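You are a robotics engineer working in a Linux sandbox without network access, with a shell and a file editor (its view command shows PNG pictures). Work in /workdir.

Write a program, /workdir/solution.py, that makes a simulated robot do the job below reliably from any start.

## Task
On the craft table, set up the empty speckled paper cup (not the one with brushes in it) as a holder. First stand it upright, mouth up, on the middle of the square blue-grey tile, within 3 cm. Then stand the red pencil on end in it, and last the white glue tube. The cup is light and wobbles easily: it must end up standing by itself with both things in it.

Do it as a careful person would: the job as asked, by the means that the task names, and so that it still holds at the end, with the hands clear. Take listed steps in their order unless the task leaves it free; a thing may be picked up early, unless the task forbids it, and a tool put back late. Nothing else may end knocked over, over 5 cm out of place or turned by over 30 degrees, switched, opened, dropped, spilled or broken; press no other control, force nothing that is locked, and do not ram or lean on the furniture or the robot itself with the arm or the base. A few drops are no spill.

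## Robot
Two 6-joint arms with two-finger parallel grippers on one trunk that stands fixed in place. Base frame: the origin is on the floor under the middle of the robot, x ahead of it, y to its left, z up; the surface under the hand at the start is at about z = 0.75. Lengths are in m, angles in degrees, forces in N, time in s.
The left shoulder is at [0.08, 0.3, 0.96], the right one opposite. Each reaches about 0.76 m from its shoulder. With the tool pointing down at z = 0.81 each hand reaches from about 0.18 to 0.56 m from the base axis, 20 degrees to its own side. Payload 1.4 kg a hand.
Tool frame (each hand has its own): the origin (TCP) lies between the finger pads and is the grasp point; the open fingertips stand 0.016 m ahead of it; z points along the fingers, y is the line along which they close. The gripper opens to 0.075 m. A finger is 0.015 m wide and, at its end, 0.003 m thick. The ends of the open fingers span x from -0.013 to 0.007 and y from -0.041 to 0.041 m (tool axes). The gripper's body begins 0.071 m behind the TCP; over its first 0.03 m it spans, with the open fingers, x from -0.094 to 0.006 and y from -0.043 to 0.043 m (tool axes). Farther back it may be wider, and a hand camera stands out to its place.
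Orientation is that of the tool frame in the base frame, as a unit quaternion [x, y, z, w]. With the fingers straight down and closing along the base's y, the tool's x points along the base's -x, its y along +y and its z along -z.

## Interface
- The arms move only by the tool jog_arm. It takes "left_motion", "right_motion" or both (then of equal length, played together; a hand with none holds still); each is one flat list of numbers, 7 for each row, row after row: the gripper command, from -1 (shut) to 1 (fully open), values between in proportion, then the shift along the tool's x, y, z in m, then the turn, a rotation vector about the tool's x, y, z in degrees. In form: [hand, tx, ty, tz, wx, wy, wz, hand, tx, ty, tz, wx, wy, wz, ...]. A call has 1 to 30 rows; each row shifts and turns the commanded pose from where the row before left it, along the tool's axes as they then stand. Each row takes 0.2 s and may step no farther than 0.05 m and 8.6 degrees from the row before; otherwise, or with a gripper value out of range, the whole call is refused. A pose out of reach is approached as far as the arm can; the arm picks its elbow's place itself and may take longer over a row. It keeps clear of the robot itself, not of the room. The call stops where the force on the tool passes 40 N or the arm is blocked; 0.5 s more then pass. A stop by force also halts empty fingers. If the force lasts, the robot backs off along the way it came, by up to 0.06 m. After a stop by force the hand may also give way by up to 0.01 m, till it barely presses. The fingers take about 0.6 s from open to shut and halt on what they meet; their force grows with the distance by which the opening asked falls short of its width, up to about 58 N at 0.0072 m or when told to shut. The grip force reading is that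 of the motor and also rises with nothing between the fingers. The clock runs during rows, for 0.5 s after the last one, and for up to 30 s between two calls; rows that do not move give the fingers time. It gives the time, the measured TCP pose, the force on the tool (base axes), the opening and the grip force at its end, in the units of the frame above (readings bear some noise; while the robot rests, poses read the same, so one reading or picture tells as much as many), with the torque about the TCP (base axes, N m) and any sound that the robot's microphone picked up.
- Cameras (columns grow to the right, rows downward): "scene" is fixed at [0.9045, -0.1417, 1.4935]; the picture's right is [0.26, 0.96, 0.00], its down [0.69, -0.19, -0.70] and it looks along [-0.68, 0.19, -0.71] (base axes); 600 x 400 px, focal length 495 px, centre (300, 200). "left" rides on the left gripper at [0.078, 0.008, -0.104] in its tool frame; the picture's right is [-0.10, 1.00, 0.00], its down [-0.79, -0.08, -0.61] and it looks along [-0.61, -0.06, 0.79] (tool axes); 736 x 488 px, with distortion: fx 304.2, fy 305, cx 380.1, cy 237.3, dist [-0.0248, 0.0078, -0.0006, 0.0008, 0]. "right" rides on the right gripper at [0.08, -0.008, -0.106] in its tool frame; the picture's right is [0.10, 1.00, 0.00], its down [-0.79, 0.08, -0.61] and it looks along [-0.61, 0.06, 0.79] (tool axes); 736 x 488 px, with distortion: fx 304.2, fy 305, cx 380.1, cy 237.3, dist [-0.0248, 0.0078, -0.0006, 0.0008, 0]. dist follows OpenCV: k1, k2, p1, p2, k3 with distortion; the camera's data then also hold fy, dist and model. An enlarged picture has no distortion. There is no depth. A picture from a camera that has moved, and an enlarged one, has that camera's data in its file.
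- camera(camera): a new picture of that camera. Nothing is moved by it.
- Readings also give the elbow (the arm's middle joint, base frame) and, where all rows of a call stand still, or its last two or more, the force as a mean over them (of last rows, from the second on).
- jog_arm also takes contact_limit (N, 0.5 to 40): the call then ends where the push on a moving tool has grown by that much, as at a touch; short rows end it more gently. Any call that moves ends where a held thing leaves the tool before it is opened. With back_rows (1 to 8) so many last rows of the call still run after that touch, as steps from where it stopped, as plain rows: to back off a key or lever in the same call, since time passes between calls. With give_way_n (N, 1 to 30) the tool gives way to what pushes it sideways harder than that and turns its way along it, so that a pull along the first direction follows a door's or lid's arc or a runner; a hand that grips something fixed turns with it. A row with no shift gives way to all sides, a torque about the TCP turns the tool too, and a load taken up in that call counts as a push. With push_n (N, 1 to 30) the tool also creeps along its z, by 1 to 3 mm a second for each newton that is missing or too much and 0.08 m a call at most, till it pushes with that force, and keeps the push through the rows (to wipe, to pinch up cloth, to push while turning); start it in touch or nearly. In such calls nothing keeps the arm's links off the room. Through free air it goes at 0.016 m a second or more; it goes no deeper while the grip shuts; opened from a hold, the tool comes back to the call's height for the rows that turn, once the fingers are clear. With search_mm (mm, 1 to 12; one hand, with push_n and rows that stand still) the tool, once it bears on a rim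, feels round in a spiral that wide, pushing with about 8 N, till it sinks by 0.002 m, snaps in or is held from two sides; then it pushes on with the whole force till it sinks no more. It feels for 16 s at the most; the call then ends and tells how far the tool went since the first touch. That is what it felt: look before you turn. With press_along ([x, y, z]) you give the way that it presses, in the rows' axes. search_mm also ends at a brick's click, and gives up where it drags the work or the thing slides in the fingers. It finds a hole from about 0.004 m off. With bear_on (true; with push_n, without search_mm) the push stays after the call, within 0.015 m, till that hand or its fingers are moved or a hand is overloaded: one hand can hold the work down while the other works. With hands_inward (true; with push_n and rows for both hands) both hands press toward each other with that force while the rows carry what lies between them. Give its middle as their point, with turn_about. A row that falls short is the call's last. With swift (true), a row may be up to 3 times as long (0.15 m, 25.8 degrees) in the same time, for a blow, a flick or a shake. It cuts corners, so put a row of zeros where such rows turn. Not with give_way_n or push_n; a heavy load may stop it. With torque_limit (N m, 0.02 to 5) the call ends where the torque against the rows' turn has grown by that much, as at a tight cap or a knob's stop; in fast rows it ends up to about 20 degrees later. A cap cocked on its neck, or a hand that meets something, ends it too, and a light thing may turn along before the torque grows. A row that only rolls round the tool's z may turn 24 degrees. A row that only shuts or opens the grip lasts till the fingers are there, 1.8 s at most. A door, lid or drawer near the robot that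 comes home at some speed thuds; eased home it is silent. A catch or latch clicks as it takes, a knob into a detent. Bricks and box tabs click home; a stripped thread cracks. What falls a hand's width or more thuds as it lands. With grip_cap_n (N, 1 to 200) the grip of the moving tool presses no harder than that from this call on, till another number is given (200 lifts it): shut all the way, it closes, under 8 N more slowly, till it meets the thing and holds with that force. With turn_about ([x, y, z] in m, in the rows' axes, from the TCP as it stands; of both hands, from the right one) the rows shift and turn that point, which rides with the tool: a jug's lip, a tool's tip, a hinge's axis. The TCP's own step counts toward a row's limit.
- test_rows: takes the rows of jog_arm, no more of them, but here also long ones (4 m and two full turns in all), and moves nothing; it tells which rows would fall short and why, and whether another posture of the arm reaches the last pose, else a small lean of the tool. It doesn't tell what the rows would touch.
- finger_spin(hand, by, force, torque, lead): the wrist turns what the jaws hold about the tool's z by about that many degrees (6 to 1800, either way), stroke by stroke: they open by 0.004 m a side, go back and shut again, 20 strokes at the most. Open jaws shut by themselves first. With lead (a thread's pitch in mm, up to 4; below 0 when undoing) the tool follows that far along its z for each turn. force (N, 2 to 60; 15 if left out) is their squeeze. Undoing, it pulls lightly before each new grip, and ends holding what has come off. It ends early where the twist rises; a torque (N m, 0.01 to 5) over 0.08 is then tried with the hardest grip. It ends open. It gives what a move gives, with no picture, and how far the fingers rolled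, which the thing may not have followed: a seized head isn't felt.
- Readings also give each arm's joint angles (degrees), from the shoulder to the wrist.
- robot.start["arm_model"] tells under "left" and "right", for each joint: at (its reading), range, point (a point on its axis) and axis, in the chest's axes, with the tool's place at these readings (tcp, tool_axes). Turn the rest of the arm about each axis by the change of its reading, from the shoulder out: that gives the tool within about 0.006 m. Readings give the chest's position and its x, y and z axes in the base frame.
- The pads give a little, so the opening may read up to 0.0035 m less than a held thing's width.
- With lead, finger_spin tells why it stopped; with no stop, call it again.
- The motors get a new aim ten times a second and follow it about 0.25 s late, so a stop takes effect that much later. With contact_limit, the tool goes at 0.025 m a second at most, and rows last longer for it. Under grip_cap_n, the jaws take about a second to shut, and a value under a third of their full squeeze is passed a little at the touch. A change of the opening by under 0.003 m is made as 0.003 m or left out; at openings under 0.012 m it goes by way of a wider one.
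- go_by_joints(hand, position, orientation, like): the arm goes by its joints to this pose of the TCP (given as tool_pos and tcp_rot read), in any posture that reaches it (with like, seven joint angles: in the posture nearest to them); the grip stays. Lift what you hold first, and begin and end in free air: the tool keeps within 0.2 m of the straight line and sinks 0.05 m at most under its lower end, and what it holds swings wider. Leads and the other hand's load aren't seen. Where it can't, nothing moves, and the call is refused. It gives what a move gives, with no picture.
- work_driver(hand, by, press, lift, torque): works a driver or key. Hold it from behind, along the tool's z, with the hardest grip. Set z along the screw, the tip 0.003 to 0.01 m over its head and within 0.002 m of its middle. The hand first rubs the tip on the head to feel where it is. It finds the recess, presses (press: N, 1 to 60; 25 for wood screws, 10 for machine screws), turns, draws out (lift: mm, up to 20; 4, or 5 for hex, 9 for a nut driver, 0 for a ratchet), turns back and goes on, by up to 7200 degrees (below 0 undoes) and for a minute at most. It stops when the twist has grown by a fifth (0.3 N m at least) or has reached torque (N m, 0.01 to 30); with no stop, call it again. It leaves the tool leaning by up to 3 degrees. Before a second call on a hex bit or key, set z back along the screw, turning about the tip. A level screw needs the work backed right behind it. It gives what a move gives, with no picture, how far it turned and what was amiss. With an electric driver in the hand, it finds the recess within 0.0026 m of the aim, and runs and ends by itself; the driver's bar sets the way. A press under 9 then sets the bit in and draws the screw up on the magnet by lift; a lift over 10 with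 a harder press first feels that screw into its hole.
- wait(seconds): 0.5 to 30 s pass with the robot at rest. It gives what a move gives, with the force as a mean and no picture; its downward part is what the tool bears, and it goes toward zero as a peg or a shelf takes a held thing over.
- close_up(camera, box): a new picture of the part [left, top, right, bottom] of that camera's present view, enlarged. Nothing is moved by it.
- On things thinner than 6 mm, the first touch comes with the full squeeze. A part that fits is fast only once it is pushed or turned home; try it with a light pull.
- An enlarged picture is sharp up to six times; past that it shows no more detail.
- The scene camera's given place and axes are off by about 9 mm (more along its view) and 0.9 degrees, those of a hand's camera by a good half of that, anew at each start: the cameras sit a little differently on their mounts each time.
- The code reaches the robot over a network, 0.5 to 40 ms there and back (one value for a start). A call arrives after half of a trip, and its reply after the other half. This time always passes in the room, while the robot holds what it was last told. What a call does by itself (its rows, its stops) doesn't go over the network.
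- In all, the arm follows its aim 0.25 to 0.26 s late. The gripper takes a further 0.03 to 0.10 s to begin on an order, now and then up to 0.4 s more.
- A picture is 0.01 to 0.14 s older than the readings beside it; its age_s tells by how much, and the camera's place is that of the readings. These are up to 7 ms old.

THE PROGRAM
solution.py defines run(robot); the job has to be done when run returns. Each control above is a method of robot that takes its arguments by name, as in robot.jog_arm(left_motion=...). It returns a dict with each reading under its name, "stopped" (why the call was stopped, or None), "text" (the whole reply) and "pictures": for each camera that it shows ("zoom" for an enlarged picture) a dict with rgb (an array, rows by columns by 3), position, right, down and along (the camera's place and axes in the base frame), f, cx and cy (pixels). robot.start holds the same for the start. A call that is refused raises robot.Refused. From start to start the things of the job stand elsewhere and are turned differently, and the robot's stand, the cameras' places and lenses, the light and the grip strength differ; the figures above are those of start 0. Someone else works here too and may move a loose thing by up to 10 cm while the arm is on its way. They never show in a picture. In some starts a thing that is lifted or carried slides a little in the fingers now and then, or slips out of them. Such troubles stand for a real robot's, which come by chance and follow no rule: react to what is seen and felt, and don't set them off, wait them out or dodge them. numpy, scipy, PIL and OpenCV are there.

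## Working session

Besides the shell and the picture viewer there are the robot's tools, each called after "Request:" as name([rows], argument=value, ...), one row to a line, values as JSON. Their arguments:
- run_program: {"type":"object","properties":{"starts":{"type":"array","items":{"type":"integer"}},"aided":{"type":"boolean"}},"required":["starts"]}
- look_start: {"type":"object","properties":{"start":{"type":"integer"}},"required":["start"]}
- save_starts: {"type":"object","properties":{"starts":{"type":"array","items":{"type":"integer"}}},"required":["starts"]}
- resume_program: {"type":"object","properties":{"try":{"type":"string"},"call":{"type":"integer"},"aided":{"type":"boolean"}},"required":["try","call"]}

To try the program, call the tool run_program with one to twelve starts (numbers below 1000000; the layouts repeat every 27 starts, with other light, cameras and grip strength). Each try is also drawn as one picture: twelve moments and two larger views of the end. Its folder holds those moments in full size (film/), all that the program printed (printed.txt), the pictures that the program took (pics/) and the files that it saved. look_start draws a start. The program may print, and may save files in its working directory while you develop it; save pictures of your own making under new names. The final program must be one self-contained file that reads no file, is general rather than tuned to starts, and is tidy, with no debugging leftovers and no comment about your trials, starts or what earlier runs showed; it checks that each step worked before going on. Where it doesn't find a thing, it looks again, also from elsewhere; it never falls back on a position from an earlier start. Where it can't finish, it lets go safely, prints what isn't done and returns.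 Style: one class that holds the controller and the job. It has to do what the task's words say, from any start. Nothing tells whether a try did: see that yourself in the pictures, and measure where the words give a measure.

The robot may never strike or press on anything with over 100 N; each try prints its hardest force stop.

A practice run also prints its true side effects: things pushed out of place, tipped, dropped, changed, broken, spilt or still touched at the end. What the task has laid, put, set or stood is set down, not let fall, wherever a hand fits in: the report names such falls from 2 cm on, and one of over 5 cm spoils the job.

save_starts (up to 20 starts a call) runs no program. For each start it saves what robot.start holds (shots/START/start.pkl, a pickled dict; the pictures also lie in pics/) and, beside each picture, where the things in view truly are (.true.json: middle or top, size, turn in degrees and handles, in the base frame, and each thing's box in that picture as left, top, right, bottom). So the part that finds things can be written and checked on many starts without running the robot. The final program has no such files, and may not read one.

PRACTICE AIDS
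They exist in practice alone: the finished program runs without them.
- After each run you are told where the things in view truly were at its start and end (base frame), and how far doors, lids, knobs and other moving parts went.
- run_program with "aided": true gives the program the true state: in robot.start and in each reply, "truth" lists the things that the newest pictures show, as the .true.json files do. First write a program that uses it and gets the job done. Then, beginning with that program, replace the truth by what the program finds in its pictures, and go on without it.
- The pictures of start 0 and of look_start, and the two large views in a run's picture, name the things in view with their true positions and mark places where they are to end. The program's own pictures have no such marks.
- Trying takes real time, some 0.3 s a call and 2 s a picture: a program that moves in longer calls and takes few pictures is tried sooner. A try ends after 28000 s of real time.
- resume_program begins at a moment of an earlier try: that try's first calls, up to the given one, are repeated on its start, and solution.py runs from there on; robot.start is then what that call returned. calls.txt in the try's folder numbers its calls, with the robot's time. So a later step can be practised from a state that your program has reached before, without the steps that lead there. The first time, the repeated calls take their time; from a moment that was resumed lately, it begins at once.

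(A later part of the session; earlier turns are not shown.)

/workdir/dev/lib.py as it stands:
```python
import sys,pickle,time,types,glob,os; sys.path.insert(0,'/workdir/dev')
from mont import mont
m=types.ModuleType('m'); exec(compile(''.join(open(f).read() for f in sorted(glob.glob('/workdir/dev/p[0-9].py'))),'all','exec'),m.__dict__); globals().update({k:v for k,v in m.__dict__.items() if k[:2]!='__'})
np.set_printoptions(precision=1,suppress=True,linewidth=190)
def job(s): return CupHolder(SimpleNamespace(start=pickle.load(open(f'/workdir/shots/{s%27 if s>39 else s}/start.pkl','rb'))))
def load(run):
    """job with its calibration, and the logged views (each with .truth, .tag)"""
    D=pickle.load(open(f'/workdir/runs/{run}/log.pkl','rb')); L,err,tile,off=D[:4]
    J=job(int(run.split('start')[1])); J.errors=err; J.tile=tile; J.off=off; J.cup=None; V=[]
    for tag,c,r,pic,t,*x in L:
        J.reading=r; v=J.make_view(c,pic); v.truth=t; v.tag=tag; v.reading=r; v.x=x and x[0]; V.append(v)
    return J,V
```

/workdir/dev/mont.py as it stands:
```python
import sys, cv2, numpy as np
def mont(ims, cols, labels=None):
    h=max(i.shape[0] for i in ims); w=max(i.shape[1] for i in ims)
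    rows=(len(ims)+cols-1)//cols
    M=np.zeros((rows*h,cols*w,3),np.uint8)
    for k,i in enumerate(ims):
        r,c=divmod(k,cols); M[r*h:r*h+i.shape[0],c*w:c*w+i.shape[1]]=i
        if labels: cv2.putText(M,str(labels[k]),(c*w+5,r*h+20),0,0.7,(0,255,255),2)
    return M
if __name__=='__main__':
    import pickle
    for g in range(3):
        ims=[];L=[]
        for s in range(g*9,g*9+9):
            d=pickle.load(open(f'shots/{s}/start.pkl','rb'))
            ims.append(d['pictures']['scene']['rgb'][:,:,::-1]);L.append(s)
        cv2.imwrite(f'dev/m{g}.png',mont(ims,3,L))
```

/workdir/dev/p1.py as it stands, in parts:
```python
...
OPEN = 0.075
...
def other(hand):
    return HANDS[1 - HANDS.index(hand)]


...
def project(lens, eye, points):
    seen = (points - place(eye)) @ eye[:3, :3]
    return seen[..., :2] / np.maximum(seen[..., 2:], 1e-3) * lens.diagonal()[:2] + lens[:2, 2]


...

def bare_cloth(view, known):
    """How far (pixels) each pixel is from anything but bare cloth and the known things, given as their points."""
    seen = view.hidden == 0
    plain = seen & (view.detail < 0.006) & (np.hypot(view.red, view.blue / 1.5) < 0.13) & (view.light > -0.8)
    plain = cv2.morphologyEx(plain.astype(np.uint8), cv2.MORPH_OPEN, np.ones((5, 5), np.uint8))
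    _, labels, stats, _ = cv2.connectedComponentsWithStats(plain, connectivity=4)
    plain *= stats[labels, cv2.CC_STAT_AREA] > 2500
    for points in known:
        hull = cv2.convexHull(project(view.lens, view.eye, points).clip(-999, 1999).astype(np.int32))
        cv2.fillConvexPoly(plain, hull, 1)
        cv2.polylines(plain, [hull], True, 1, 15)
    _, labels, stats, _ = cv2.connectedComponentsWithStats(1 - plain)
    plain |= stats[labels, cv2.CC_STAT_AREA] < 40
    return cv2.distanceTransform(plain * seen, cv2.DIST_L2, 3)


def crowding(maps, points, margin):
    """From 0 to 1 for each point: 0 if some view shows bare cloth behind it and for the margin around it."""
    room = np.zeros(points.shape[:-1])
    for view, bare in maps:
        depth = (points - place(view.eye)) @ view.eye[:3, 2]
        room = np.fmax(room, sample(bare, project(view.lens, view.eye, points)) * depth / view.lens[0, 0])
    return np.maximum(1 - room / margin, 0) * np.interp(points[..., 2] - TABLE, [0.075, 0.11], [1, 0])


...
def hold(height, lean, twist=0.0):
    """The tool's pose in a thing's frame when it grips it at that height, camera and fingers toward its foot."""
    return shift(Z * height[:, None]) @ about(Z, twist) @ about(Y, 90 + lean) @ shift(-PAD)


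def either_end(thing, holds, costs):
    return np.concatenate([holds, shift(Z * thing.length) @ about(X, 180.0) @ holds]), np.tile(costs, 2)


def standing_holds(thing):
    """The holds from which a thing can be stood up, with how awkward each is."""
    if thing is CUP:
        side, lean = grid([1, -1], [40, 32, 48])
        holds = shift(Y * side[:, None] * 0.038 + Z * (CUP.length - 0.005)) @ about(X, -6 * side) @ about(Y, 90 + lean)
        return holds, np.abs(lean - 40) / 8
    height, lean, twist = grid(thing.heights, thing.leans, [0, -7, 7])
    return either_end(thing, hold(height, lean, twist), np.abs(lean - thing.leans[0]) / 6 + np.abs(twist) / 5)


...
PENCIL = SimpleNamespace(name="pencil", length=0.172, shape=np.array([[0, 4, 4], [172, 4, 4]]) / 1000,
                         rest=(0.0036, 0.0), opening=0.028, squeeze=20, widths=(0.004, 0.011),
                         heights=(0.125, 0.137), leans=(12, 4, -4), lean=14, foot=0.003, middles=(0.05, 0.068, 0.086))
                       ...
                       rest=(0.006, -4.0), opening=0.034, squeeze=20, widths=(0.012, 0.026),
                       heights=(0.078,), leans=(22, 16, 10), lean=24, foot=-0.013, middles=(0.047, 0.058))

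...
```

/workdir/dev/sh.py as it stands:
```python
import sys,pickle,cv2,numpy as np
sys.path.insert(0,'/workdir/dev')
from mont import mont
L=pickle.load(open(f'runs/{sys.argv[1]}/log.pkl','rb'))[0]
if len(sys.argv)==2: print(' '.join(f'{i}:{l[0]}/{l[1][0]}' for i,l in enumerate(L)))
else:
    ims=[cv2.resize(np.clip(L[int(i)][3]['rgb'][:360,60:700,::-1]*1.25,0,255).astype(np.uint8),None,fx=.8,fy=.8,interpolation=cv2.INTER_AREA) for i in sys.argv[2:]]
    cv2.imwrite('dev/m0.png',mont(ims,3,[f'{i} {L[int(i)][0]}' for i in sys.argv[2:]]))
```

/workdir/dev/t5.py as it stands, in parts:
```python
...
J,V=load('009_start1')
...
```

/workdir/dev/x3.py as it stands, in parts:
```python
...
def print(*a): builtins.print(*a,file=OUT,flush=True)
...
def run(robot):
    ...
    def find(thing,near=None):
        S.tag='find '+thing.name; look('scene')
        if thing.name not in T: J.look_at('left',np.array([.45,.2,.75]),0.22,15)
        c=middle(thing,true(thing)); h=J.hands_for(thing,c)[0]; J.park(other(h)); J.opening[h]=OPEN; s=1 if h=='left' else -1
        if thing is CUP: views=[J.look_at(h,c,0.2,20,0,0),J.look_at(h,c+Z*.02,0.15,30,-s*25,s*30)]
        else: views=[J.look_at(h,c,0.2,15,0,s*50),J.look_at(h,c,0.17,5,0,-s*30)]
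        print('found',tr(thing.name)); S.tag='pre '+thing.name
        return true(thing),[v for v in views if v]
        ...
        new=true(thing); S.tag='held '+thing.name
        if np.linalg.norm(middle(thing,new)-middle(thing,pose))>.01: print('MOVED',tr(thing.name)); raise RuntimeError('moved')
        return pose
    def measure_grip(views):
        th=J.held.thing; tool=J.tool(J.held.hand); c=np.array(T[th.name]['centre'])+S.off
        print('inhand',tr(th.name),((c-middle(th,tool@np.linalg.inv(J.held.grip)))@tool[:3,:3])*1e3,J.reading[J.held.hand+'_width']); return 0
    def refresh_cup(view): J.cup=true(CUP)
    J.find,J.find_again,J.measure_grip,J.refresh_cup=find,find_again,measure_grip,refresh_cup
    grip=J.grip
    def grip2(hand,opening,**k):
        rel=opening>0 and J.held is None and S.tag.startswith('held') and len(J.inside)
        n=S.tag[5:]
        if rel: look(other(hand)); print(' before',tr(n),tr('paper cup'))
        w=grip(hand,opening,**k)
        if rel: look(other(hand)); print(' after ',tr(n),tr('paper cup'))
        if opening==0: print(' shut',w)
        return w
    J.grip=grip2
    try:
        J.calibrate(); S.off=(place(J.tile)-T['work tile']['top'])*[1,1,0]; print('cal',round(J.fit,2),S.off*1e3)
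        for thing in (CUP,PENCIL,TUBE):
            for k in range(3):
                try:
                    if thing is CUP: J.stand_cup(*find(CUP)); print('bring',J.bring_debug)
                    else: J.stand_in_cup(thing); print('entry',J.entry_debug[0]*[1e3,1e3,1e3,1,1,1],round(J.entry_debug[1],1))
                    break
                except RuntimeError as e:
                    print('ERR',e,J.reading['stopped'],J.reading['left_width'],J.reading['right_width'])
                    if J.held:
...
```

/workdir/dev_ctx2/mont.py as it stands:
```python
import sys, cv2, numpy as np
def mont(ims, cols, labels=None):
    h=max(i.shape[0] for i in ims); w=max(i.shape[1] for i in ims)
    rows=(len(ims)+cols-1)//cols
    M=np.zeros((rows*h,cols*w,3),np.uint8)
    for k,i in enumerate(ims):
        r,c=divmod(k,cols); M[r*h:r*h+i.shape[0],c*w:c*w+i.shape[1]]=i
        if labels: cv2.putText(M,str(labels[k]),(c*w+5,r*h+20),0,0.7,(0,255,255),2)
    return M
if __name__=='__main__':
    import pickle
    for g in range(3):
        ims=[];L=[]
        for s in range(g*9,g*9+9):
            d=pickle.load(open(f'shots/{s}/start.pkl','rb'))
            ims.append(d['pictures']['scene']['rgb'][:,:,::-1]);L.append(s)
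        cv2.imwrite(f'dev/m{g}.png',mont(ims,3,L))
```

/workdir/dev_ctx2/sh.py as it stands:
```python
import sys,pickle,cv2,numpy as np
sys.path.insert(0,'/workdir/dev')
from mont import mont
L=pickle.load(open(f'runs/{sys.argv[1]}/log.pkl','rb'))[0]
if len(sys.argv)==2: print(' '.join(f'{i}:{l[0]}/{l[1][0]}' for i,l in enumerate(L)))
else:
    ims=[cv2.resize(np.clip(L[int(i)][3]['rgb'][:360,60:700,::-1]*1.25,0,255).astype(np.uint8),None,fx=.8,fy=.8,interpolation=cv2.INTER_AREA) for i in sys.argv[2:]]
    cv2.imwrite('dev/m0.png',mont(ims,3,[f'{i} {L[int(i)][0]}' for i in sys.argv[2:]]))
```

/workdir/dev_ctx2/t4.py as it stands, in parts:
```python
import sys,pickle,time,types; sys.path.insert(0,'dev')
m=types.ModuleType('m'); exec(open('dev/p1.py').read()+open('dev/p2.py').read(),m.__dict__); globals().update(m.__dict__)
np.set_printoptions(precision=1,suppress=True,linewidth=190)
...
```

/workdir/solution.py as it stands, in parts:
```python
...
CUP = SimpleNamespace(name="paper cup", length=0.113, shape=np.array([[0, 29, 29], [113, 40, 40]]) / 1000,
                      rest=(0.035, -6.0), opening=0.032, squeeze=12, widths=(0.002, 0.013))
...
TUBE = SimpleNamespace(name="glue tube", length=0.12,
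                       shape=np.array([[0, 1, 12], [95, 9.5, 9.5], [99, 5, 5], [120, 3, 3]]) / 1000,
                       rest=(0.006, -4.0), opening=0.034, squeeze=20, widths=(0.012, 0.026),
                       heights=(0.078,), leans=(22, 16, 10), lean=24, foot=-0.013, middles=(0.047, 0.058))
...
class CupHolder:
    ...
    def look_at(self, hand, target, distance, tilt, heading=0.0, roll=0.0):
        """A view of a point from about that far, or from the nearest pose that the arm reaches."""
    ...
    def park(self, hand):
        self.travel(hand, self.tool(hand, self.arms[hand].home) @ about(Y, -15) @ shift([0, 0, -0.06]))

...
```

View /workdir/dev/m0.png

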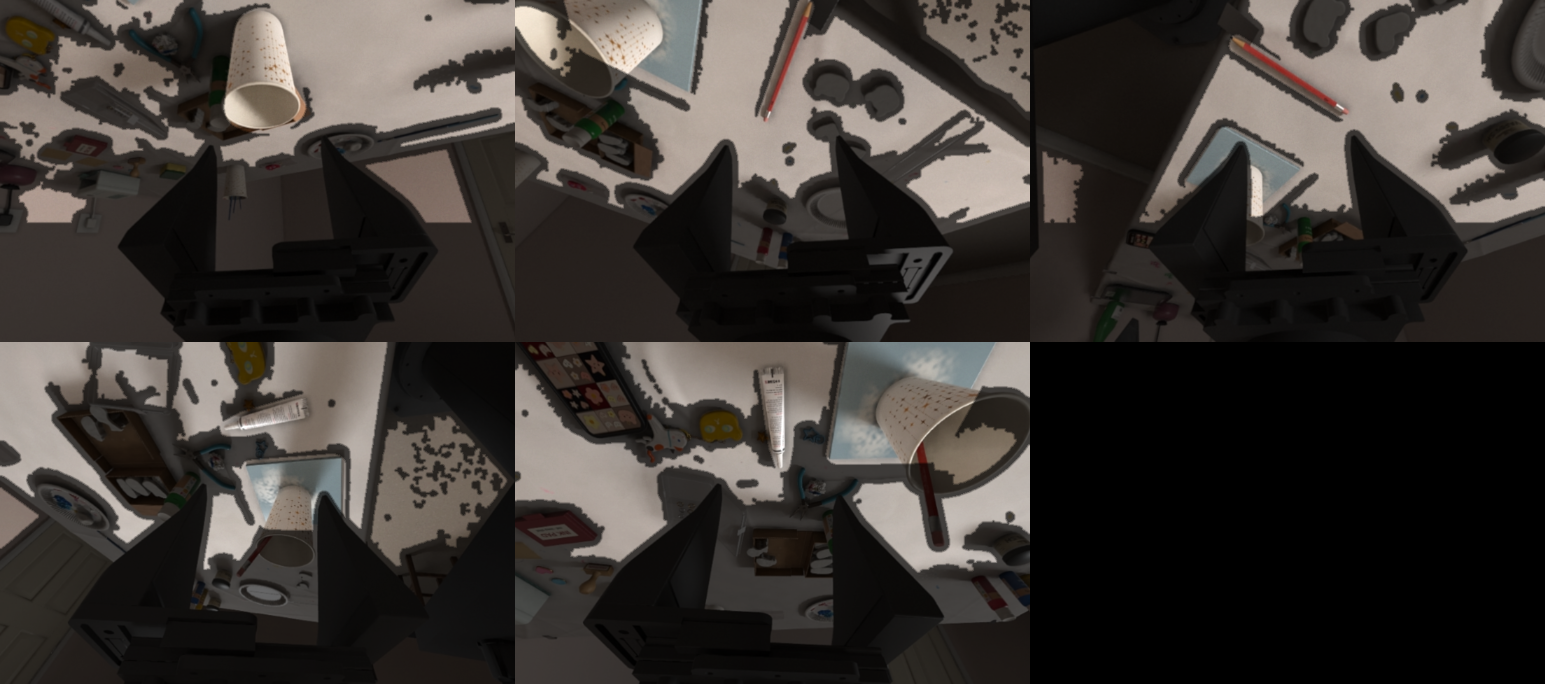

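```bash
cd /workdir; python - <<'E'
s=open('dev/p1.py').read()
a=s.index('def bare_cloth'); b=s.index('def crowding')
s=s[:a]+'''def bare_cloth(view, known):
    """How far (pixels) each pixel is from anything but bare cloth and the known things, given as their points."""
    seen = view.hidden == 0
    smooth = view.detail < np.maximum(0.006, 0.25 * cv2.dilate(view.detail, np.ones((11, 11), np.uint8)))
    plain = seen & smooth & (np.hypot(view.red, view.blue / 1.5) < 0.13) & (view.light > -0.8)
    plain = cv2.morphologyEx(plain.astype(np.uint8), cv2.MORPH_OPEN, np.ones((5, 5), np.uint8))
    painted = np.zeros_like(plain)
    for points in known:
        hull = cv2.convexHull(project(view.lens, view.eye, points).clip(-999, 1999).astype(np.int32))
        cv2.fillConvexPoly(painted, hull, 1)
        cv2.polylines(painted, [hull], True, 1, 15)
    labels = cv2.connectedComponents(plain | painted, connectivity=4)[1]
    plain = np.isin(labels, labels[painted > 0])
    _, labels, stats, _ = cv2.connectedComponentsWithStats(np.uint8(~plain))
    return cv2.distanceTransform(np.uint8(seen & (plain | (stats[labels, cv2.CC_STAT_AREA] < 60))), cv2.DIST_L2, 3)


'''+s[b:]
s=s.replace('''    return either_end(thing, hold(height, lean, twist), np.abs(lean - thing.leans[0]) / 6 + np.abs(twist) / 5)
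''','''    holds, awkward = hold(height, lean, twist), np.abs(lean - thing.leans[0]) / 6 + np.abs(twist) / 5
    return either_end(thing, holds, awkward) if thing is PENCIL else (holds, awkward)
''').replace("heights=(0.078,)","heights=(0.087,)")
open('dev/p1.py','w').write(s)
s=open('dev/x3.py').read()
s=s.replace("J.park(other(h)); J.opening[h]=OPEN; s=","J.park(other(h)); J.opening[h]=0.014; s=").replace("J.look_at(h,c,0.2,15,0,s*50),J.look_at(h,c,0.17,5,0,-s*30)","J.look_at(h,c,0.21,12,0,s*60),J.look_at(h,c,0.19,5,0,-s*50)")
open('dev/x3.py','w').write(s)
E
cat dev/p[0-9].py dev/x3.py > solution.py; python dev/t5.py
```

```text
0.043668270111083984 1.1295737731498954 [  0.  38. 108.] [ 76.6  -6.7 -63.9] False
1.208179235458374 16.077285388508752 [-10.8  -1.3  45.2] [99.  12.2  7. ] False
0.5393838882446289 [ 2.  -1.6  0.2 -0.8 64.3 -0.1] 0.006822404851869101
1.1205639839172363 28.77257450148731 [-10.8   1.9  48. ] [ 98.5 -17.4   0. ] (array([ 385.2, -124.9,  756. ]), np.float64(-6.000000000000001))
0.575925350189209 [-15.3  -2.1  13.9  -8.5  48.7  -0.6] 4.787793052329226
```

Request:
run_program(starts=[1,4,10], aided=true)

```text
start 1: the program ran to its end; ended at 388 s after 189 calls; force stops 0; side effects: cup tipped; picture: runs/010_start1/film.png
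truly, at the start (base frame, m): paper cup middle [0.602, 0.018, 0.806], turned -90.0 degrees; work tile top [0.42, 0.0, 0.756], turned -90.0 degrees; pencil middle [0.391, 0.195, 0.754], turned -174.0 degrees; glue tube middle [0.441, -0.147, 0.756], turned -86.0 degrees; mobile phone middle [0.377, -0.349, 0.755], turned -83.0 degrees; clay cat charm middle [0.46, -0.29, 0.757], turned -90.0 degrees; unpainted heart middle [0.434, 0.3, 0.754], turned -80.0 degrees; unpainted bear middle [0.371, 0.26, 0.754], turned -75.0 degrees; unpainted bear middle [0.351, 0.33, 0.754], turned -110.0 degrees; yellow swivel ring middle [0.455, -0.267, 0.752], turned to -0.0 degrees (shut -100.0, open 100.0); phone side button middle [0.412, -0.384, 0.755], slid to -0.0 (shut 0.0, open 0.001); unpainted heart middle [0.449, 0.366, 0.754], turned -125.0 degrees; bear key charm middle [0.446, -0.217, 0.754], turned -90.0 degrees; acrylic clay roller middle [0.41, 0.443, 0.762], turned -87.0 degrees; clay star bead middle [0.462, -0.166, 0.754], turned -91.0 degrees; case snap tab middle [0.57, -0.202, 0.817], turned to -0.0 degrees (shut 0.0, open 25.0)
truly, at the end (base frame, m): paper cup middle [0.361, -0.038, 0.796], turned -46.0 degrees; work tile top [0.42, 0.0, 0.756], turned -90.0 degrees; glue tube middle [0.334, -0.061, 0.763], turned -50.0 degrees; unpainted bear middle [0.371, 0.26, 0.754], turned -75.0 degrees; unpainted bear middle [0.351, 0.33, 0.754], turned -110.0 degrees; mobile phone middle [0.377, -0.349, 0.755], turned -83.0 degrees; unpainted heart middle [0.434, 0.3, 0.754], turned -80.0 degrees; clay cat charm middle [0.46, -0.29, 0.757], turned -90.0 degrees; phone side button middle [0.412, -0.384, 0.755], slid to -0.0 (shut 0.0, open 0.001); yellow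 swivel ring middle [0.455, -0.267, 0.752], turned to -0.0 degrees (shut -100.0, open 100.0); unpainted heart middle [0.449, 0.366, 0.754], turned -125.0 degrees; bear key charm middle [0.446, -0.217, 0.754], turned -90.0 degrees; acrylic clay roller middle [0.41, 0.443, 0.762], turned -87.0 degrees; clay star bead middle [0.462, -0.166, 0.754], turned -91.0 degrees; case snap tab middle [0.57, -0.202, 0.817], turned to -0.0 degrees (shut 0.0, open 25.0); findings case middle [0.566, -0.289, 0.758], turned -15.0 degrees
truly, parts that move: yellow swivel ring turns from -100 (shut) to 100 (open) degrees: -0 at the start, -0 to -0 on the way, -0 at the end; phone side button slides from 0 (shut) to 1 (open) mm: -0 at the start, -0 to -0 on the way, -0 at the end; case snap tab turns from 0 (shut) to 25 (open) degrees: -0 at the start, -0 to -0 on the way, -0 at the end; blue clasp gate turns from 0 (shut) to 28 (open) degrees: -0 at the start, -0 to -0 on the way, -0 at the end; blue swivel ring turns from 0 (shut) to 360 (open) degrees: -0 at the start, -0 to -0 on the way, -0 at the end; case lid turns from 0 (shut) to 136 (open) degrees: 136.2 at the start, 136.2 to 136.2 on the way, 136.2 at the end; box flap turns from 178 (shut) to 0 (open) degrees: -0 at the start, -0 to -0 on the way, -0 at the end; pliers handle turns from 0 (shut) to 34 (open) degrees: -0 at the start, -0 to -0 on the way, -0 at the end

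start 4: the program ran to its end; ended at 351 s after 166 calls; force stops 0; side effects: none; picture: runs/010_start4/film.png
truly, at the start (base frame, m): paper cup middle [0.552, 0.068, 0.806], turned -90.0 degrees; work tile top [0.37, 0.05, 0.756], turned -90.0 degrees; pencil middle [0.481, 0.293, 0.754], turned -10.0 degrees; glue tube middle [0.391, -0.097, 0.756], turned -86.0 degrees; phone side button middle [0.362, -0.334, 0.755], slid to -0.0 (shut 0.0, open 0.001); clay cat charm middle [0.41, -0.24, 0.757], turned -90.0 degrees; unpainted heart middle [0.384, 0.35, 0.754], turned -80.0 degrees; mobile phone middle [0.327, -0.299, 0.755], turned -83.0 degrees; unpainted bear middle [0.321, 0.31, 0.754], turned -75.0 degrees; yellow swivel ring middle [0.405, -0.217, 0.752], turned to -0.0 degrees (shut -100.0, open 100.0); unpainted heart middle [0.399, 0.416, 0.754], turned -125.0 degrees; bear key charm middle [0.396, -0.167, 0.754], turned -90.0 degrees; findings case middle [0.516, -0.239, 0.758], turned -15.0 degrees; jump ring middle [0.523, -0.259, 0.752], turned -30.0 degrees; jump ring middle [0.528, -0.242, 0.752], turned -90.0 degrees; jump ring middle [0.537, -0.261, 0.752], turned -10.0 degrees
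truly, at the end (base frame, m): paper cup middle [0.374, 0.049, 0.812], turned -97.0 degrees; pencil middle [0.386, 0.027, 0.844], turned -73.0 degrees; glue tube middle [0.375, 0.054, 0.811], turned -57.0 degrees; phone side button middle [0.362, -0.334, 0.755], slid to -0.0 (shut 0.0, open 0.001); mobile phone middle [0.327, -0.299, 0.755], turned -83.0 degrees; unpainted heart middle [0.384, 0.35, 0.754], turned -80.0 degrees; clay cat charm middle [0.41, -0.24, 0.757], turned -90.0 degrees; unpainted bear middle [0.321, 0.31, 0.754], turned -75.0 degrees; yellow swivel ring middle [0.405, -0.217, 0.752], turned to -0.0 degrees (shut -100.0, open 100.0); unpainted bear middle [0.301, 0.38, 0.754], turned -110.0 degrees; unpainted heart middle [0.399, 0.416, 0.754], turned -125.0 degrees; bear key charm middle [0.396, -0.167, 0.754], turned -90.0 degrees; case snap tab middle [0.52, -0.152, 0.817], turned to -0.0 degrees (shut 0.0, open 25.0); findings case middle [0.516, -0.239, 0.758], turned -15.0 degrees; star key clasp middle [0.35, -0.449, 0.752], turned -90.0 degrees; glue cap middle [0.396, 0.068, 0.855], turned -57.0 degrees
truly, parts that move: phone side button slides from 0 (shut) to 1 (open) mm: -0 at the start, -0 to -0 on the way, -0 at the end; yellow swivel ring turns from -100 (shut) to 100 (open) degrees: -0 at the start, -0 to -0 on the way, -0 at the end; blue clasp gate turns from 0 (shut) to 28 (open) degrees: -0 at the start, -0 to -0 on the way, -0 at the end; blue swivel ring turns from 0 (shut) to 360 (open) degrees: -0 at the start, -0 to -0 on the way, -0 at the end; case snap tab turns from 0 (shut) to 25 (open) degrees: -0 at the start, -0 to -0 on the way, -0 at the end; case lid turns from 0 (shut) to 136 (open) degrees: 136.2 at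 the start, 136.2 to 136.2 on the way, 136.2 at the end; box flap turns from 178 (shut) to 0 (open) degrees: -0 at the start, -0 to -0 on the way, -0 at the end; pliers handle turns from 0 (shut) to 34 (open) degrees: -0 at the start, -0 to -0 on the way, -0 at the end

start 10: the program ran to its end; ended at 457 s after 225 calls; force stops 0; side effects: none; picture: runs/010_start10/film.png
truly, at the start (base frame, m): paper cup middle [0.602, -0.032, 0.806], turned -90.0 degrees; work tile top [0.37, 0.027, 0.756], turned -57.0 degrees; pencil middle [0.533, 0.128, 0.754], turned 105.0 degrees; glue tube middle [0.441, -0.197, 0.756], turned -86.0 degrees; unpainted bear middle [0.351, 0.28, 0.754], turned -110.0 degrees; unpainted heart middle [0.449, 0.316, 0.754], turned -125.0 degrees; bear key charm middle [0.446, -0.267, 0.754], turned -90.0 degrees; yellow swivel ring middle [0.455, -0.317, 0.752], turned to -0.0 degrees (shut -100.0, open 100.0); unpainted heart middle [0.434, 0.25, 0.754], turned -80.0 degrees; clay cat charm middle [0.46, -0.34, 0.757], turned -90.0 degrees; acrylic clay roller middle [0.41, 0.393, 0.762], turned -87.0 degrees; unpainted bear middle [0.371, 0.21, 0.754], turned -75.0 degrees; mobile phone middle [0.377, -0.399, 0.755], turned -83.0 degrees; clay star bead middle [0.462, -0.216, 0.754], turned -91.0 degrees; glue cap middle [0.492, -0.194, 0.759], turned -86.0 degrees; case snap tab middle [0.57, -0.252, 0.817], turned to -0.0 degrees (shut 0.0, open 25.0)
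truly, at the end (base frame, m): paper cup middle [0.379, 0.026, 0.812], turned -95.0 degrees; work tile top [0.37, 0.027, 0.756], turned -57.0 degrees; pencil middle [0.391, 0.002, 0.845], turned -80.0 degrees; glue tube middle [0.379, 0.031, 0.811], turned -34.0 degrees; unpainted bear middle [0.351, 0.28, 0.754], turned -110.0 degrees; unpainted heart middle [0.434, 0.25, 0.754], turned -80.0 degrees; unpainted heart middle [0.449, 0.316, 0.754], turned -125.0 degrees; bear key charm middle [0.446, -0.267, 0.754], turned -90.0 degrees; acrylic clay roller middle [0.41, 0.393, 0.762], turned -87.0 degrees; unpainted bear middle [0.371, 0.21, 0.754], turned -75.0 degrees; yellow swivel ring middle [0.455, -0.317, 0.752], turned to -0.0 degrees (shut -100.0, open 100.0); clay cat charm middle [0.46, -0.34, 0.757], turned -90.0 degrees; mobile phone middle [0.377, -0.399, 0.755], turned -83.0 degrees; clay star bead middle [0.462, -0.216, 0.754], turned -91.0 degrees; case snap tab middle [0.57, -0.252, 0.817], turned to -0.0 degrees (shut 0.0, open 25.0); star key clasp middle [0.461, -0.152, 0.752], turned -90.0 degrees
truly, parts that move: yellow swivel ring turns from -100 (shut) to 100 (open) degrees: -0 at the start, -0 to -0 on the way, -0 at the end; case snap tab turns from 0 (shut) to 25 (open) degrees: -0 at the start, -0 to -0 on the way, -0 at the end; blue clasp gate turns from 0 (shut) to 28 (open) degrees: -0 at the start, -0 to -0 on the way, -0 at the end; blue swivel ring turns from 0 (shut) to 360 (open) degrees: -0 at the start, -0 to -0 on the way, -0 at the end; pliers handle turns from 0 (shut) to 34 (open) degrees: -0 at the start, -0 to -0 on the way, -0 at the end; case lid turns from 0 (shut) to 136 (open) degrees: 136.2 at the start, 136.2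 to 136.2 on the way, 136.2 at the end; box flap turns from 178 (shut) to 0 (open) degrees: -0 at the start, -0 to -0 on the way, -0 at the end; chain link turns from -100 (shut) to 100 (open) degrees: -0 at the start, -0 to -0 on the way, -0 at the end
```

```bash
cd /workdir; for s in 1 4 10; do echo == $s; cat runs/010_start$s/out.txt; done; python dev/sh.py 010_start1 | tr ' ' '_' | sed 's/_\([0-9]*:\)/ \1/g'
```

```text
== 1
cal 0.37 [3.4 2.7 0. ]
found pap [602  18 806] y-90 t0
plan left 0.7 [  0.  38. 108.] [ 76.6  -6.7 -63.9] False
 shut 0.0059
inhand pap [423   4 841] y-97 t2 [-0.4  4.  -0.6] 0.0051
bring (np.float64(12.142433902649078), np.float64(0.7810279226127149), np.int64(0))
end pap [424   4 812] y-92 t0 pap [424   4 812] y-92 t0
found pen [391 195 754] y-174 t0
plan left 14.1 [-10.6  -0.   43.7] [97.8  0.  20.8] False
 shut 0.0066
inhand pen [ 457  -15 1059] y142 t76 [-86.3   7.  -26.6] 0.0062
 before pen [456 -14 939] y142 t76 pap [424   4 812] y-92 t0
 after  pen [418 -22 844] y54 t90 pap [424   4 812] y-92 t0
entry [ 1.8 -1.6  0.5  0.3 63.8 -0.1] 0.0
end pen [418 -22 844] y54 t90 pap [424   4 812] y-92 t0
found glu [ 441 -147  756] y-86 t86
plan right 22.3 [-11.   0.  48.] [100.   0.   0.] (array([ 366.4, -184.2,  756. ]), np.float64(74.0))
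 shut 0.0199
ERR the glue tube is not between the fingers stopped in row 12 (right hand): the held thing left the tool; the commanded pose is now the measured one 0.0749 0.0
found glu [ 417 -162  756] y-53 t86
plan right 17.4 [-10.8   1.9  48. ] [ 98.5 -17.4   0. ] (array([ 362. , -198.1,  756. ]), np.float64(67.0))
 shut 0.0199
 before glu [ 361 -201  756] y-23 t86 pap [424   4 812] y-92 t0
 after  glu [ 361 -200  756] y-23 t86 pap [424   4 812] y-92 t0
found glu [ 361 -200  756] y-23 t86
plan right 3.3 [-10.3   0.   91. ] [ 96.1   0.  -27.6] False
 shut 0.016
inhand glu [ 425   10 1005] y-51 t23 [3.8 0.  2.2] 0.016
 before glu [438  17 849] y-51 t17 pap [426   5 812] y-91 t0
 after  glu [437  21 818] y-41 t18 pap [426   5 812] y-91 t1
entry [-16.   -5.7  16.2  -8.7  52.   -2. ] 5.0
end glu [334 -61 763] y-50 t97 pap [361 -38 796] y-46 t95
== 4
cal 0.52 [ 4.4 -0.2  0. ]
found pap [552  68 806] y-90 t0
plan left 0.3 [  0.  38. 108.] [ 76.6  -6.7 -63.9] False
 shut 0.0055
inhand pap [372  52 839] y-97 t1 [-0.4  1.5  1.4] 0.0055
bring (np.float64(12.767936627765817), np.float64(0.776564744813675), np.int64(0))
end pap [374  49 812] y-97 t0 pap [374  49 812] y-97 t0
found pen [481 293 754] y-10 t0
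plan left 15.9 [-11.    0.  137.2] [99.8  0.   7. ] False
 shut 0.0059
inhand pen [393  43 972] y-44 t76 [ 3.1  6.5 -2.6] 0.0062
 before pen [392  41 846] y-41 t76 pap [374  49 812] y-97 t0
 after  pen [396  36 844] y-42 t72 pap [374  49 812] y-97 t0
entry [ 1.5 -1.8 -0.3  0.5 80.   0.6] 0.0
end pen [396  36 844] y-42 t72 pap [374  49 812] y-97 t0
found glu [391 -97 756] y-86 t86
plan right 22.1 [-10.8   1.9  48. ] [ 98.5 -17.4   0. ] (array([ 317.4, -157.1,  756. ]), np.float64(84.0))
 shut 0.0191
 before glu [ 315 -163  756] y-5 t85 pap [374  49 812] y-97 t0
 after  glu [ 315 -163  756] y-5 t86 pap [374  49 812] y-97 t0
found glu [ 315 -163  756] y-5 t86
plan right 3.6 [-10.3   0.   91. ] [ 96.1   0.  -27.6] False
 shut 0.0164
inhand glu [ 378   52 1006] y-55 t24 [ 3.4 -3.8  2.9] 0.0164
 before glu [378  54 832] y-55 t23 pap [374  49 812] y-97 t0
 after  glu [375  54 811] y-57 t30 pap [374  49 812] y-97 t0
entry [-15.7  -6.6  14.8 -10.1  51.1  -2.3] 4.7
end glu [375  54 811] y-57 t30 pap [374  49 812] y-97 t0
== 10
cal 0.36 [4.7 2.3 0. ]
found pap [602 -32 806] y-90 t0
plan left 1.2 [  0.  38. 108.] [ 76.6  -6.7 -63.9] False
 shut 0.0066
inhand pap [377  32 831] y-94 t1 [0.2 6.1 0.2] 0.0059
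bring (np.float64(20.541385257248052), np.float64(0.7757054771412227), np.int64(0))
end pap [377  29 812] y-94 t0 pap [377  29 812] y-94 t0
found pen [533 128 754] y105 t0
plan left 17.8 [-10.   -0.   90.6] [ 86.6  -0.  -50. ] (array([557.7,  90.3, 753.6]), np.float64(95.0))
 shut 0.0
ERR the pencil is not between the fingers None 0.0 0.0749
found pen [607 179 754] y103 t126
plan left 20.3 [-10.7   1.9  87.9] [ 95.1 -16.8 -25.9] (array([511.7, 101.3, 753.6]), np.float64(83.0))
 shut 0.0056
found pen [513  99 754] y83 t126
plan left 1.9 [-10.6   0.  128.3] [ 97.8   0.  -20.8] False
 shut 0.0059
inhand pen [397  20 968] y-44 t99 [5.3 5.7 1.8] 0.0059
 before pen [399  17 847] y-45 t99 pap [379  26 812] y-95 t0
 after  pen [402  11 846] y-48 t103 pap [379  26 812] y-95 t0
entry [ 1.6 -2.4  0.1  0.1 63.9  0.2] 0.0
end pen [402  11 846] y-48 t103 pap [379  26 812] y-95 t0
found glu [ 441 -197  756] y-86 t86
plan right 23.7 [-10.7   1.9  45.1] [ 95.1 -16.8  25.9] (array([ 387.7, -154.6,  756. ]), np.float64(-46.0))
 shut 0.0191
 before glu [ 387 -152  756] y-139 t85 pap [379  26 812] y-95 t0
 after  glu [ 387 -152  756] y-139 t86 pap [379  26 812] y-95 t0
found glu [ 386 -152  756] y-133 t86
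plan right 11.3 [-10.2   1.3  91. ] [ 95.4 -11.7 -27.6] False
 shut 0.0165
inhand glu [ 380   31 1002] y-34 t20 [ 8.8 -0.9  5.2] 0.0162
 before glu [380  31 828] y-34 t20 pap [379  26 812] y-95 t0
 after  glu [379  31 811] y-34 t30 pap [379  26 812] y-95 t0
entry [-15.   -4.5  15.2  -5.6  53.7   3. ] 5.8
end glu [379  31 811] y-34 t30 pap [379  26 812] y-95 t0
0:cal/s 1:cal/r 2:cal/r 3:cal/r 4:cal/r 5:cal/l 6:cal/l 7:cal/l 8:cal/l 9:find_paper_cup/s 10:find_paper_cup/l 11:find_paper_cup/l 12:pre_paper_cup/l 13:held_paper_cup/l 14:held_paper_cup/s 15:check_paper_cup/s 16:check_paper_cup/r 17:find_pencil/s 18:find_pencil/l 19:find_pencil/l 20:pre_pencil/l 21:held_pencil/r 22:held_pencil/l 23:held_pencil/r 24:held_pencil/r 25:held_pencil/r 26:check_pencil/s 27:check_pencil/r 28:find_glue_tube/s 29:find_glue_tube/r 30:find_glue_tube/r 31:pre_glue_tube/r 32:lost/r 33:lost/s 34:find_glue_tube/s 35:find_glue_tube/r 36:find_glue_tube/r 37:pre_glue_tube/r 38:held_glue_tube/l 39:held_glue_tube/l 40:find_glue_tube/s 41:find_glue_tube/r 42:find_glue_tube/r 43:pre_glue_tube/r 44:held_glue_tube/l 45:held_glue_tube/r 46:held_glue_tube/l 47:held_glue_tube/l 48:held_glue_tube/l 49:check_glue_tube/s 50:check_glue_tube/l
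```

```bash
cd /workdir; python dev/sh.py 010_start1 20 22 23 24 27 32 46 47 48
```

```text
(no output)
```

View /workdir/dev/m0.png

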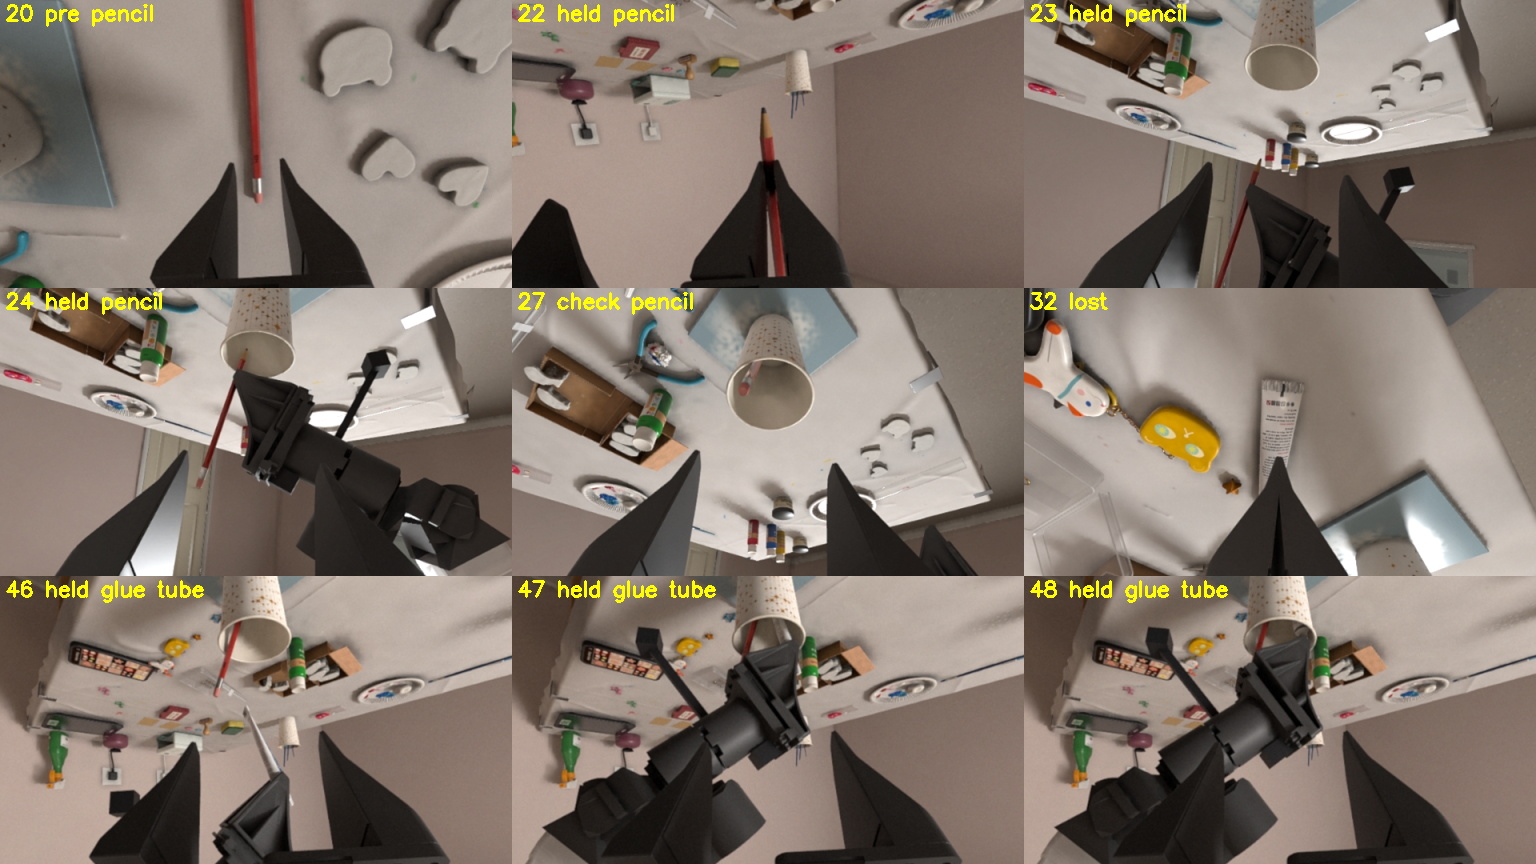

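```bash
cd /workdir; sed -n '68,92p;168,190p' runs/010_start1/calls.txt | cut -c1-150; ls runs/010_start1/film; cat runs/010_start1/printed.txt | head
```

```text
68 161.2 s jog_arm
69 161.2 s camera
70 162.4 s jog_arm
71 163.1 s jog_arm
72 164.2 s jog_arm
73 164.9 s jog_arm
74 166.1 s jog_arm
75 167.6 s jog_arm
76 169.9 s jog_arm
77 171.4 s jog_arm
78 172.7 s jog_arm
79 176.7 s jog_arm
80 176.7 s camera
81 178.8 s jog_arm
82 180.1 s jog_arm
83 186.0 s jog_arm
84 186.0 s camera
85 186.1 s camera
86 187.4 s jog_arm
87 188.1 s jog_arm
88 190.8 s jog_arm
89 191.5 s jog_arm
90 194.1 s jog_arm
91 194.1 s camera
92 195.4 s jog_arm
168 342.6 s jog_arm
169 342.6 s camera
170 349.8 s jog_arm
171 349.8 s camera
172 349.8 s camera
173 353.0 s jog_arm
174 353.9 s jog_arm
175 356.3 s jog_arm
176 358.8 s jog_arm
177 360.5 s jog_arm
178 362.2 s jog_arm
179 362.2 s camera
180 363.4 s jog_arm
181 363.4 s camera
182 366.2 s jog_arm
183 368.5 s jog_arm
184 373.6 s jog_arm
185 377.8 s jog_arm
186 377.8 s camera
187 382.7 s jog_arm
188 382.7 s camera
189 387.9 s jog_arm
00_0s.png
01_26s.png
02_58s.png
03_79s.png
04_103s.png
05_125s.png
06_146s.png
07_186s.png
08_230s.png
09_273s.png
10_327s.png
11_388s.png
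```

View /workdir/runs/010_start1/film.png

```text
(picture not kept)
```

```bash
cd /workdir; python - <<'E'
s=open('dev/x3.py').read()
s=s.replace("    grip=J.grip\n","""    TR=open('trace.txt','w'); ja=robot.jog_arm; S.n=0
    def jog_arm(**k):
        r=ja(**k); h='left' if 'left_motion' in k else 'right'; t={t['name']:t for t in r.get('truth',[])}; S.n+=1
        builtins.print(S.n,S.tag,r['t'],h,len(k[h+'_motion'])//7,(np.array(r[h+'_tool_pos'])*1e3).round(),r[h+'_width'],r[h+'_ft_force'],*[f"{n[:3]} {(np.array(t[n]['centre'])*1e3).round().astype(int)} y{t[n]['yaw']:.0f} t{t[n]['tilt']}" for n in('paper cup','pencil','glue tube') if n in t],r['stopped'] or '',r.get('sound') or '',file=TR,flush=True)
        return r
    J.robot=SimpleNamespace(jog_arm=jog_arm)
    grip=J.grip
""")
s=s.replace("for thing in (CUP,PENCIL,TUBE):","for thing in (CUP,PENCIL,TUBE)[:UPTO]:").replace("LOG=[]","LOG=[]; UPTO=2")
open('dev/x3.py','w').write(s)
E
cat dev/p[0-9].py dev/x3.py > solution.py
```

```text
(no output)
```

Request:
run_program(starts=[1,10], aided=true)

```text
start 1: the program ran to its end; ended at 222 s after 105 calls; force stops 0; side effects: cup tipped; picture: runs/011_start1/film.png
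truly, at the start (base frame, m): paper cup middle [0.602, 0.018, 0.806], turned -90.0 degrees; work tile top [0.42, 0.0, 0.756], turned -90.0 degrees; pencil middle [0.391, 0.195, 0.754], turned -174.0 degrees; glue tube middle [0.441, -0.147, 0.756], turned -86.0 degrees; mobile phone middle [0.377, -0.349, 0.755], turned -83.0 degrees; clay cat charm middle [0.46, -0.29, 0.757], turned -90.0 degrees; unpainted heart middle [0.434, 0.3, 0.754], turned -80.0 degrees; unpainted bear middle [0.371, 0.26, 0.754], turned -75.0 degrees; unpainted bear middle [0.351, 0.33, 0.754], turned -110.0 degrees; yellow swivel ring middle [0.455, -0.267, 0.752], turned to -0.0 degrees (shut -100.0, open 100.0); phone side button middle [0.412, -0.384, 0.755], slid to -0.0 (shut 0.0, open 0.001); unpainted heart middle [0.449, 0.366, 0.754], turned -125.0 degrees; bear key charm middle [0.446, -0.217, 0.754], turned -90.0 degrees; acrylic clay roller middle [0.41, 0.443, 0.762], turned -87.0 degrees; clay star bead middle [0.462, -0.166, 0.754], turned -91.0 degrees; case snap tab middle [0.57, -0.202, 0.817], turned to -0.0 degrees (shut 0.0, open 25.0)
truly, at the end (base frame, m): paper cup middle [0.489, -0.096, 0.792], turned -130.0 degrees; work tile top [0.42, 0.0, 0.756], turned -90.0 degrees; pencil middle [0.505, -0.036, 0.759], turned 141.0 degrees; glue tube middle [0.441, -0.146, 0.756], turned -87.0 degrees; mobile phone middle [0.377, -0.349, 0.755], turned -83.0 degrees; unpainted bear middle [0.351, 0.33, 0.754], turned -110.0 degrees; clay cat charm middle [0.46, -0.29, 0.757], turned -90.0 degrees; unpainted bear middle [0.371, 0.26, 0.754], turned -75.0 degrees; phone side button middle [0.412, -0.384, 0.755], slid to -0.0 (shut 0.0, open 0.001); yellow swivel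 ring middle [0.455, -0.267, 0.752], turned to -0.0 degrees (shut -100.0, open 100.0); unpainted heart middle [0.434, 0.3, 0.754], turned -80.0 degrees; bear key charm middle [0.446, -0.217, 0.754], turned -90.0 degrees; unpainted heart middle [0.449, 0.366, 0.754], turned -125.0 degrees; acrylic clay roller middle [0.41, 0.443, 0.762], turned -87.0 degrees; clay star bead middle [0.462, -0.166, 0.754], turned -91.0 degrees; case snap tab middle [0.57, -0.202, 0.817], turned to -0.0 degrees (shut 0.0, open 25.0)
truly, parts that move: yellow swivel ring turns from -100 (shut) to 100 (open) degrees: -0 at the start, -0 to -0 on the way, -0 at the end; phone side button slides from 0 (shut) to 1 (open) mm: -0 at the start, -0 to -0 on the way, -0 at the end; case snap tab turns from 0 (shut) to 25 (open) degrees: -0 at the start, -0 to -0 on the way, -0 at the end; blue clasp gate turns from 0 (shut) to 28 (open) degrees: -0 at the start, -0 to -0 on the way, -0 at the end; blue swivel ring turns from 0 (shut) to 360 (open) degrees: -0 at the start, -0 to -0 on the way, -0 at the end; case lid turns from 0 (shut) to 136 (open) degrees: 136.2 at the start, 136.2 to 136.2 on the way, 136.2 at the end; box flap turns from 178 (shut) to 0 (open) degrees: -0 at the start, -0 to -0 on the way, -0 at the end; pliers handle turns from 0 (shut) to 34 (open) degrees: -0 at the start, -0 to -0 on the way, -0 at the end

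start 10: the program ran to its end; ended at 277 s after 130 calls; force stops 0; side effects: cup tipped; picture: runs/011_start10/film.png
truly, at the start (base frame, m): paper cup middle [0.602, -0.032, 0.806], turned -90.0 degrees; work tile top [0.37, 0.027, 0.756], turned -57.0 degrees; pencil middle [0.533, 0.128, 0.754], turned 105.0 degrees; glue tube middle [0.441, -0.197, 0.756], turned -86.0 degrees; unpainted bear middle [0.351, 0.28, 0.754], turned -110.0 degrees; unpainted heart middle [0.449, 0.316, 0.754], turned -125.0 degrees; bear key charm middle [0.446, -0.267, 0.754], turned -90.0 degrees; yellow swivel ring middle [0.455, -0.317, 0.752], turned to -0.0 degrees (shut -100.0, open 100.0); unpainted heart middle [0.434, 0.25, 0.754], turned -80.0 degrees; clay cat charm middle [0.46, -0.34, 0.757], turned -90.0 degrees; acrylic clay roller middle [0.41, 0.393, 0.762], turned -87.0 degrees; unpainted bear middle [0.371, 0.21, 0.754], turned -75.0 degrees; mobile phone middle [0.377, -0.399, 0.755], turned -83.0 degrees; clay star bead middle [0.462, -0.216, 0.754], turned -91.0 degrees; glue cap middle [0.492, -0.194, 0.759], turned -86.0 degrees; case snap tab middle [0.57, -0.252, 0.817], turned to -0.0 degrees (shut 0.0, open 25.0)
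truly, at the end (base frame, m): paper cup middle [0.332, 0.061, 0.791], turned -121.0 degrees; work tile top [0.37, 0.027, 0.756], turned -57.0 degrees; pencil middle [0.452, -0.035, 0.758], turned -45.0 degrees; glue tube middle [0.441, -0.197, 0.756], turned -86.0 degrees; unpainted bear middle [0.351, 0.28, 0.754], turned -110.0 degrees; bear key charm middle [0.446, -0.267, 0.754], turned -90.0 degrees; yellow swivel ring middle [0.455, -0.317, 0.752], turned to -0.0 degrees (shut -100.0, open 100.0); unpainted heart middle [0.449, 0.316, 0.754], turned -125.0 degrees; clay cat charm middle [0.46, -0.34, 0.757], turned -90.0 degrees; unpainted heart middle [0.434, 0.25, 0.754], turned -80.0 degrees; acrylic clay roller middle [0.41, 0.393, 0.762], turned -87.0 degrees; unpainted bear middle [0.371, 0.21, 0.754], turned -75.0 degrees; mobile phone middle [0.377, -0.399, 0.755], turned -83.0 degrees; clay star bead middle [0.462, -0.216, 0.754], turned -91.0 degrees; case snap tab middle [0.57, -0.252, 0.817], turned to -0.0 degrees (shut 0.0, open 25.0); glue cap middle [0.492, -0.194, 0.759], turned -86.0 degrees
truly, parts that move: yellow swivel ring turns from -100 (shut) to 100 (open) degrees: -0 at the start, -0 to -0 on the way, -0 at the end; case snap tab turns from 0 (shut) to 25 (open) degrees: -0 at the start, -0 to -0 on the way, -0 at the end; blue clasp gate turns from 0 (shut) to 28 (open) degrees: -0 at the start, -0 to -0 on the way, -0 at the end; blue swivel ring turns from 0 (shut) to 360 (open) degrees: -0 at the start, -0 to -0 on the way, -0 at the end; pliers handle turns from 0 (shut) to 34 (open) degrees: -0 at the start, -0 to -0 on the way, -0 at the end; case lid turns from 0 (shut) to 136 (open) degrees: 136.2 at the start, 136.2 to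 136.2 on the way, 136.2 at the end; box flap turns from 178 (shut) to 0 (open) degrees: -0 at the start, -0 to -0 on the way, -0 at the end
```

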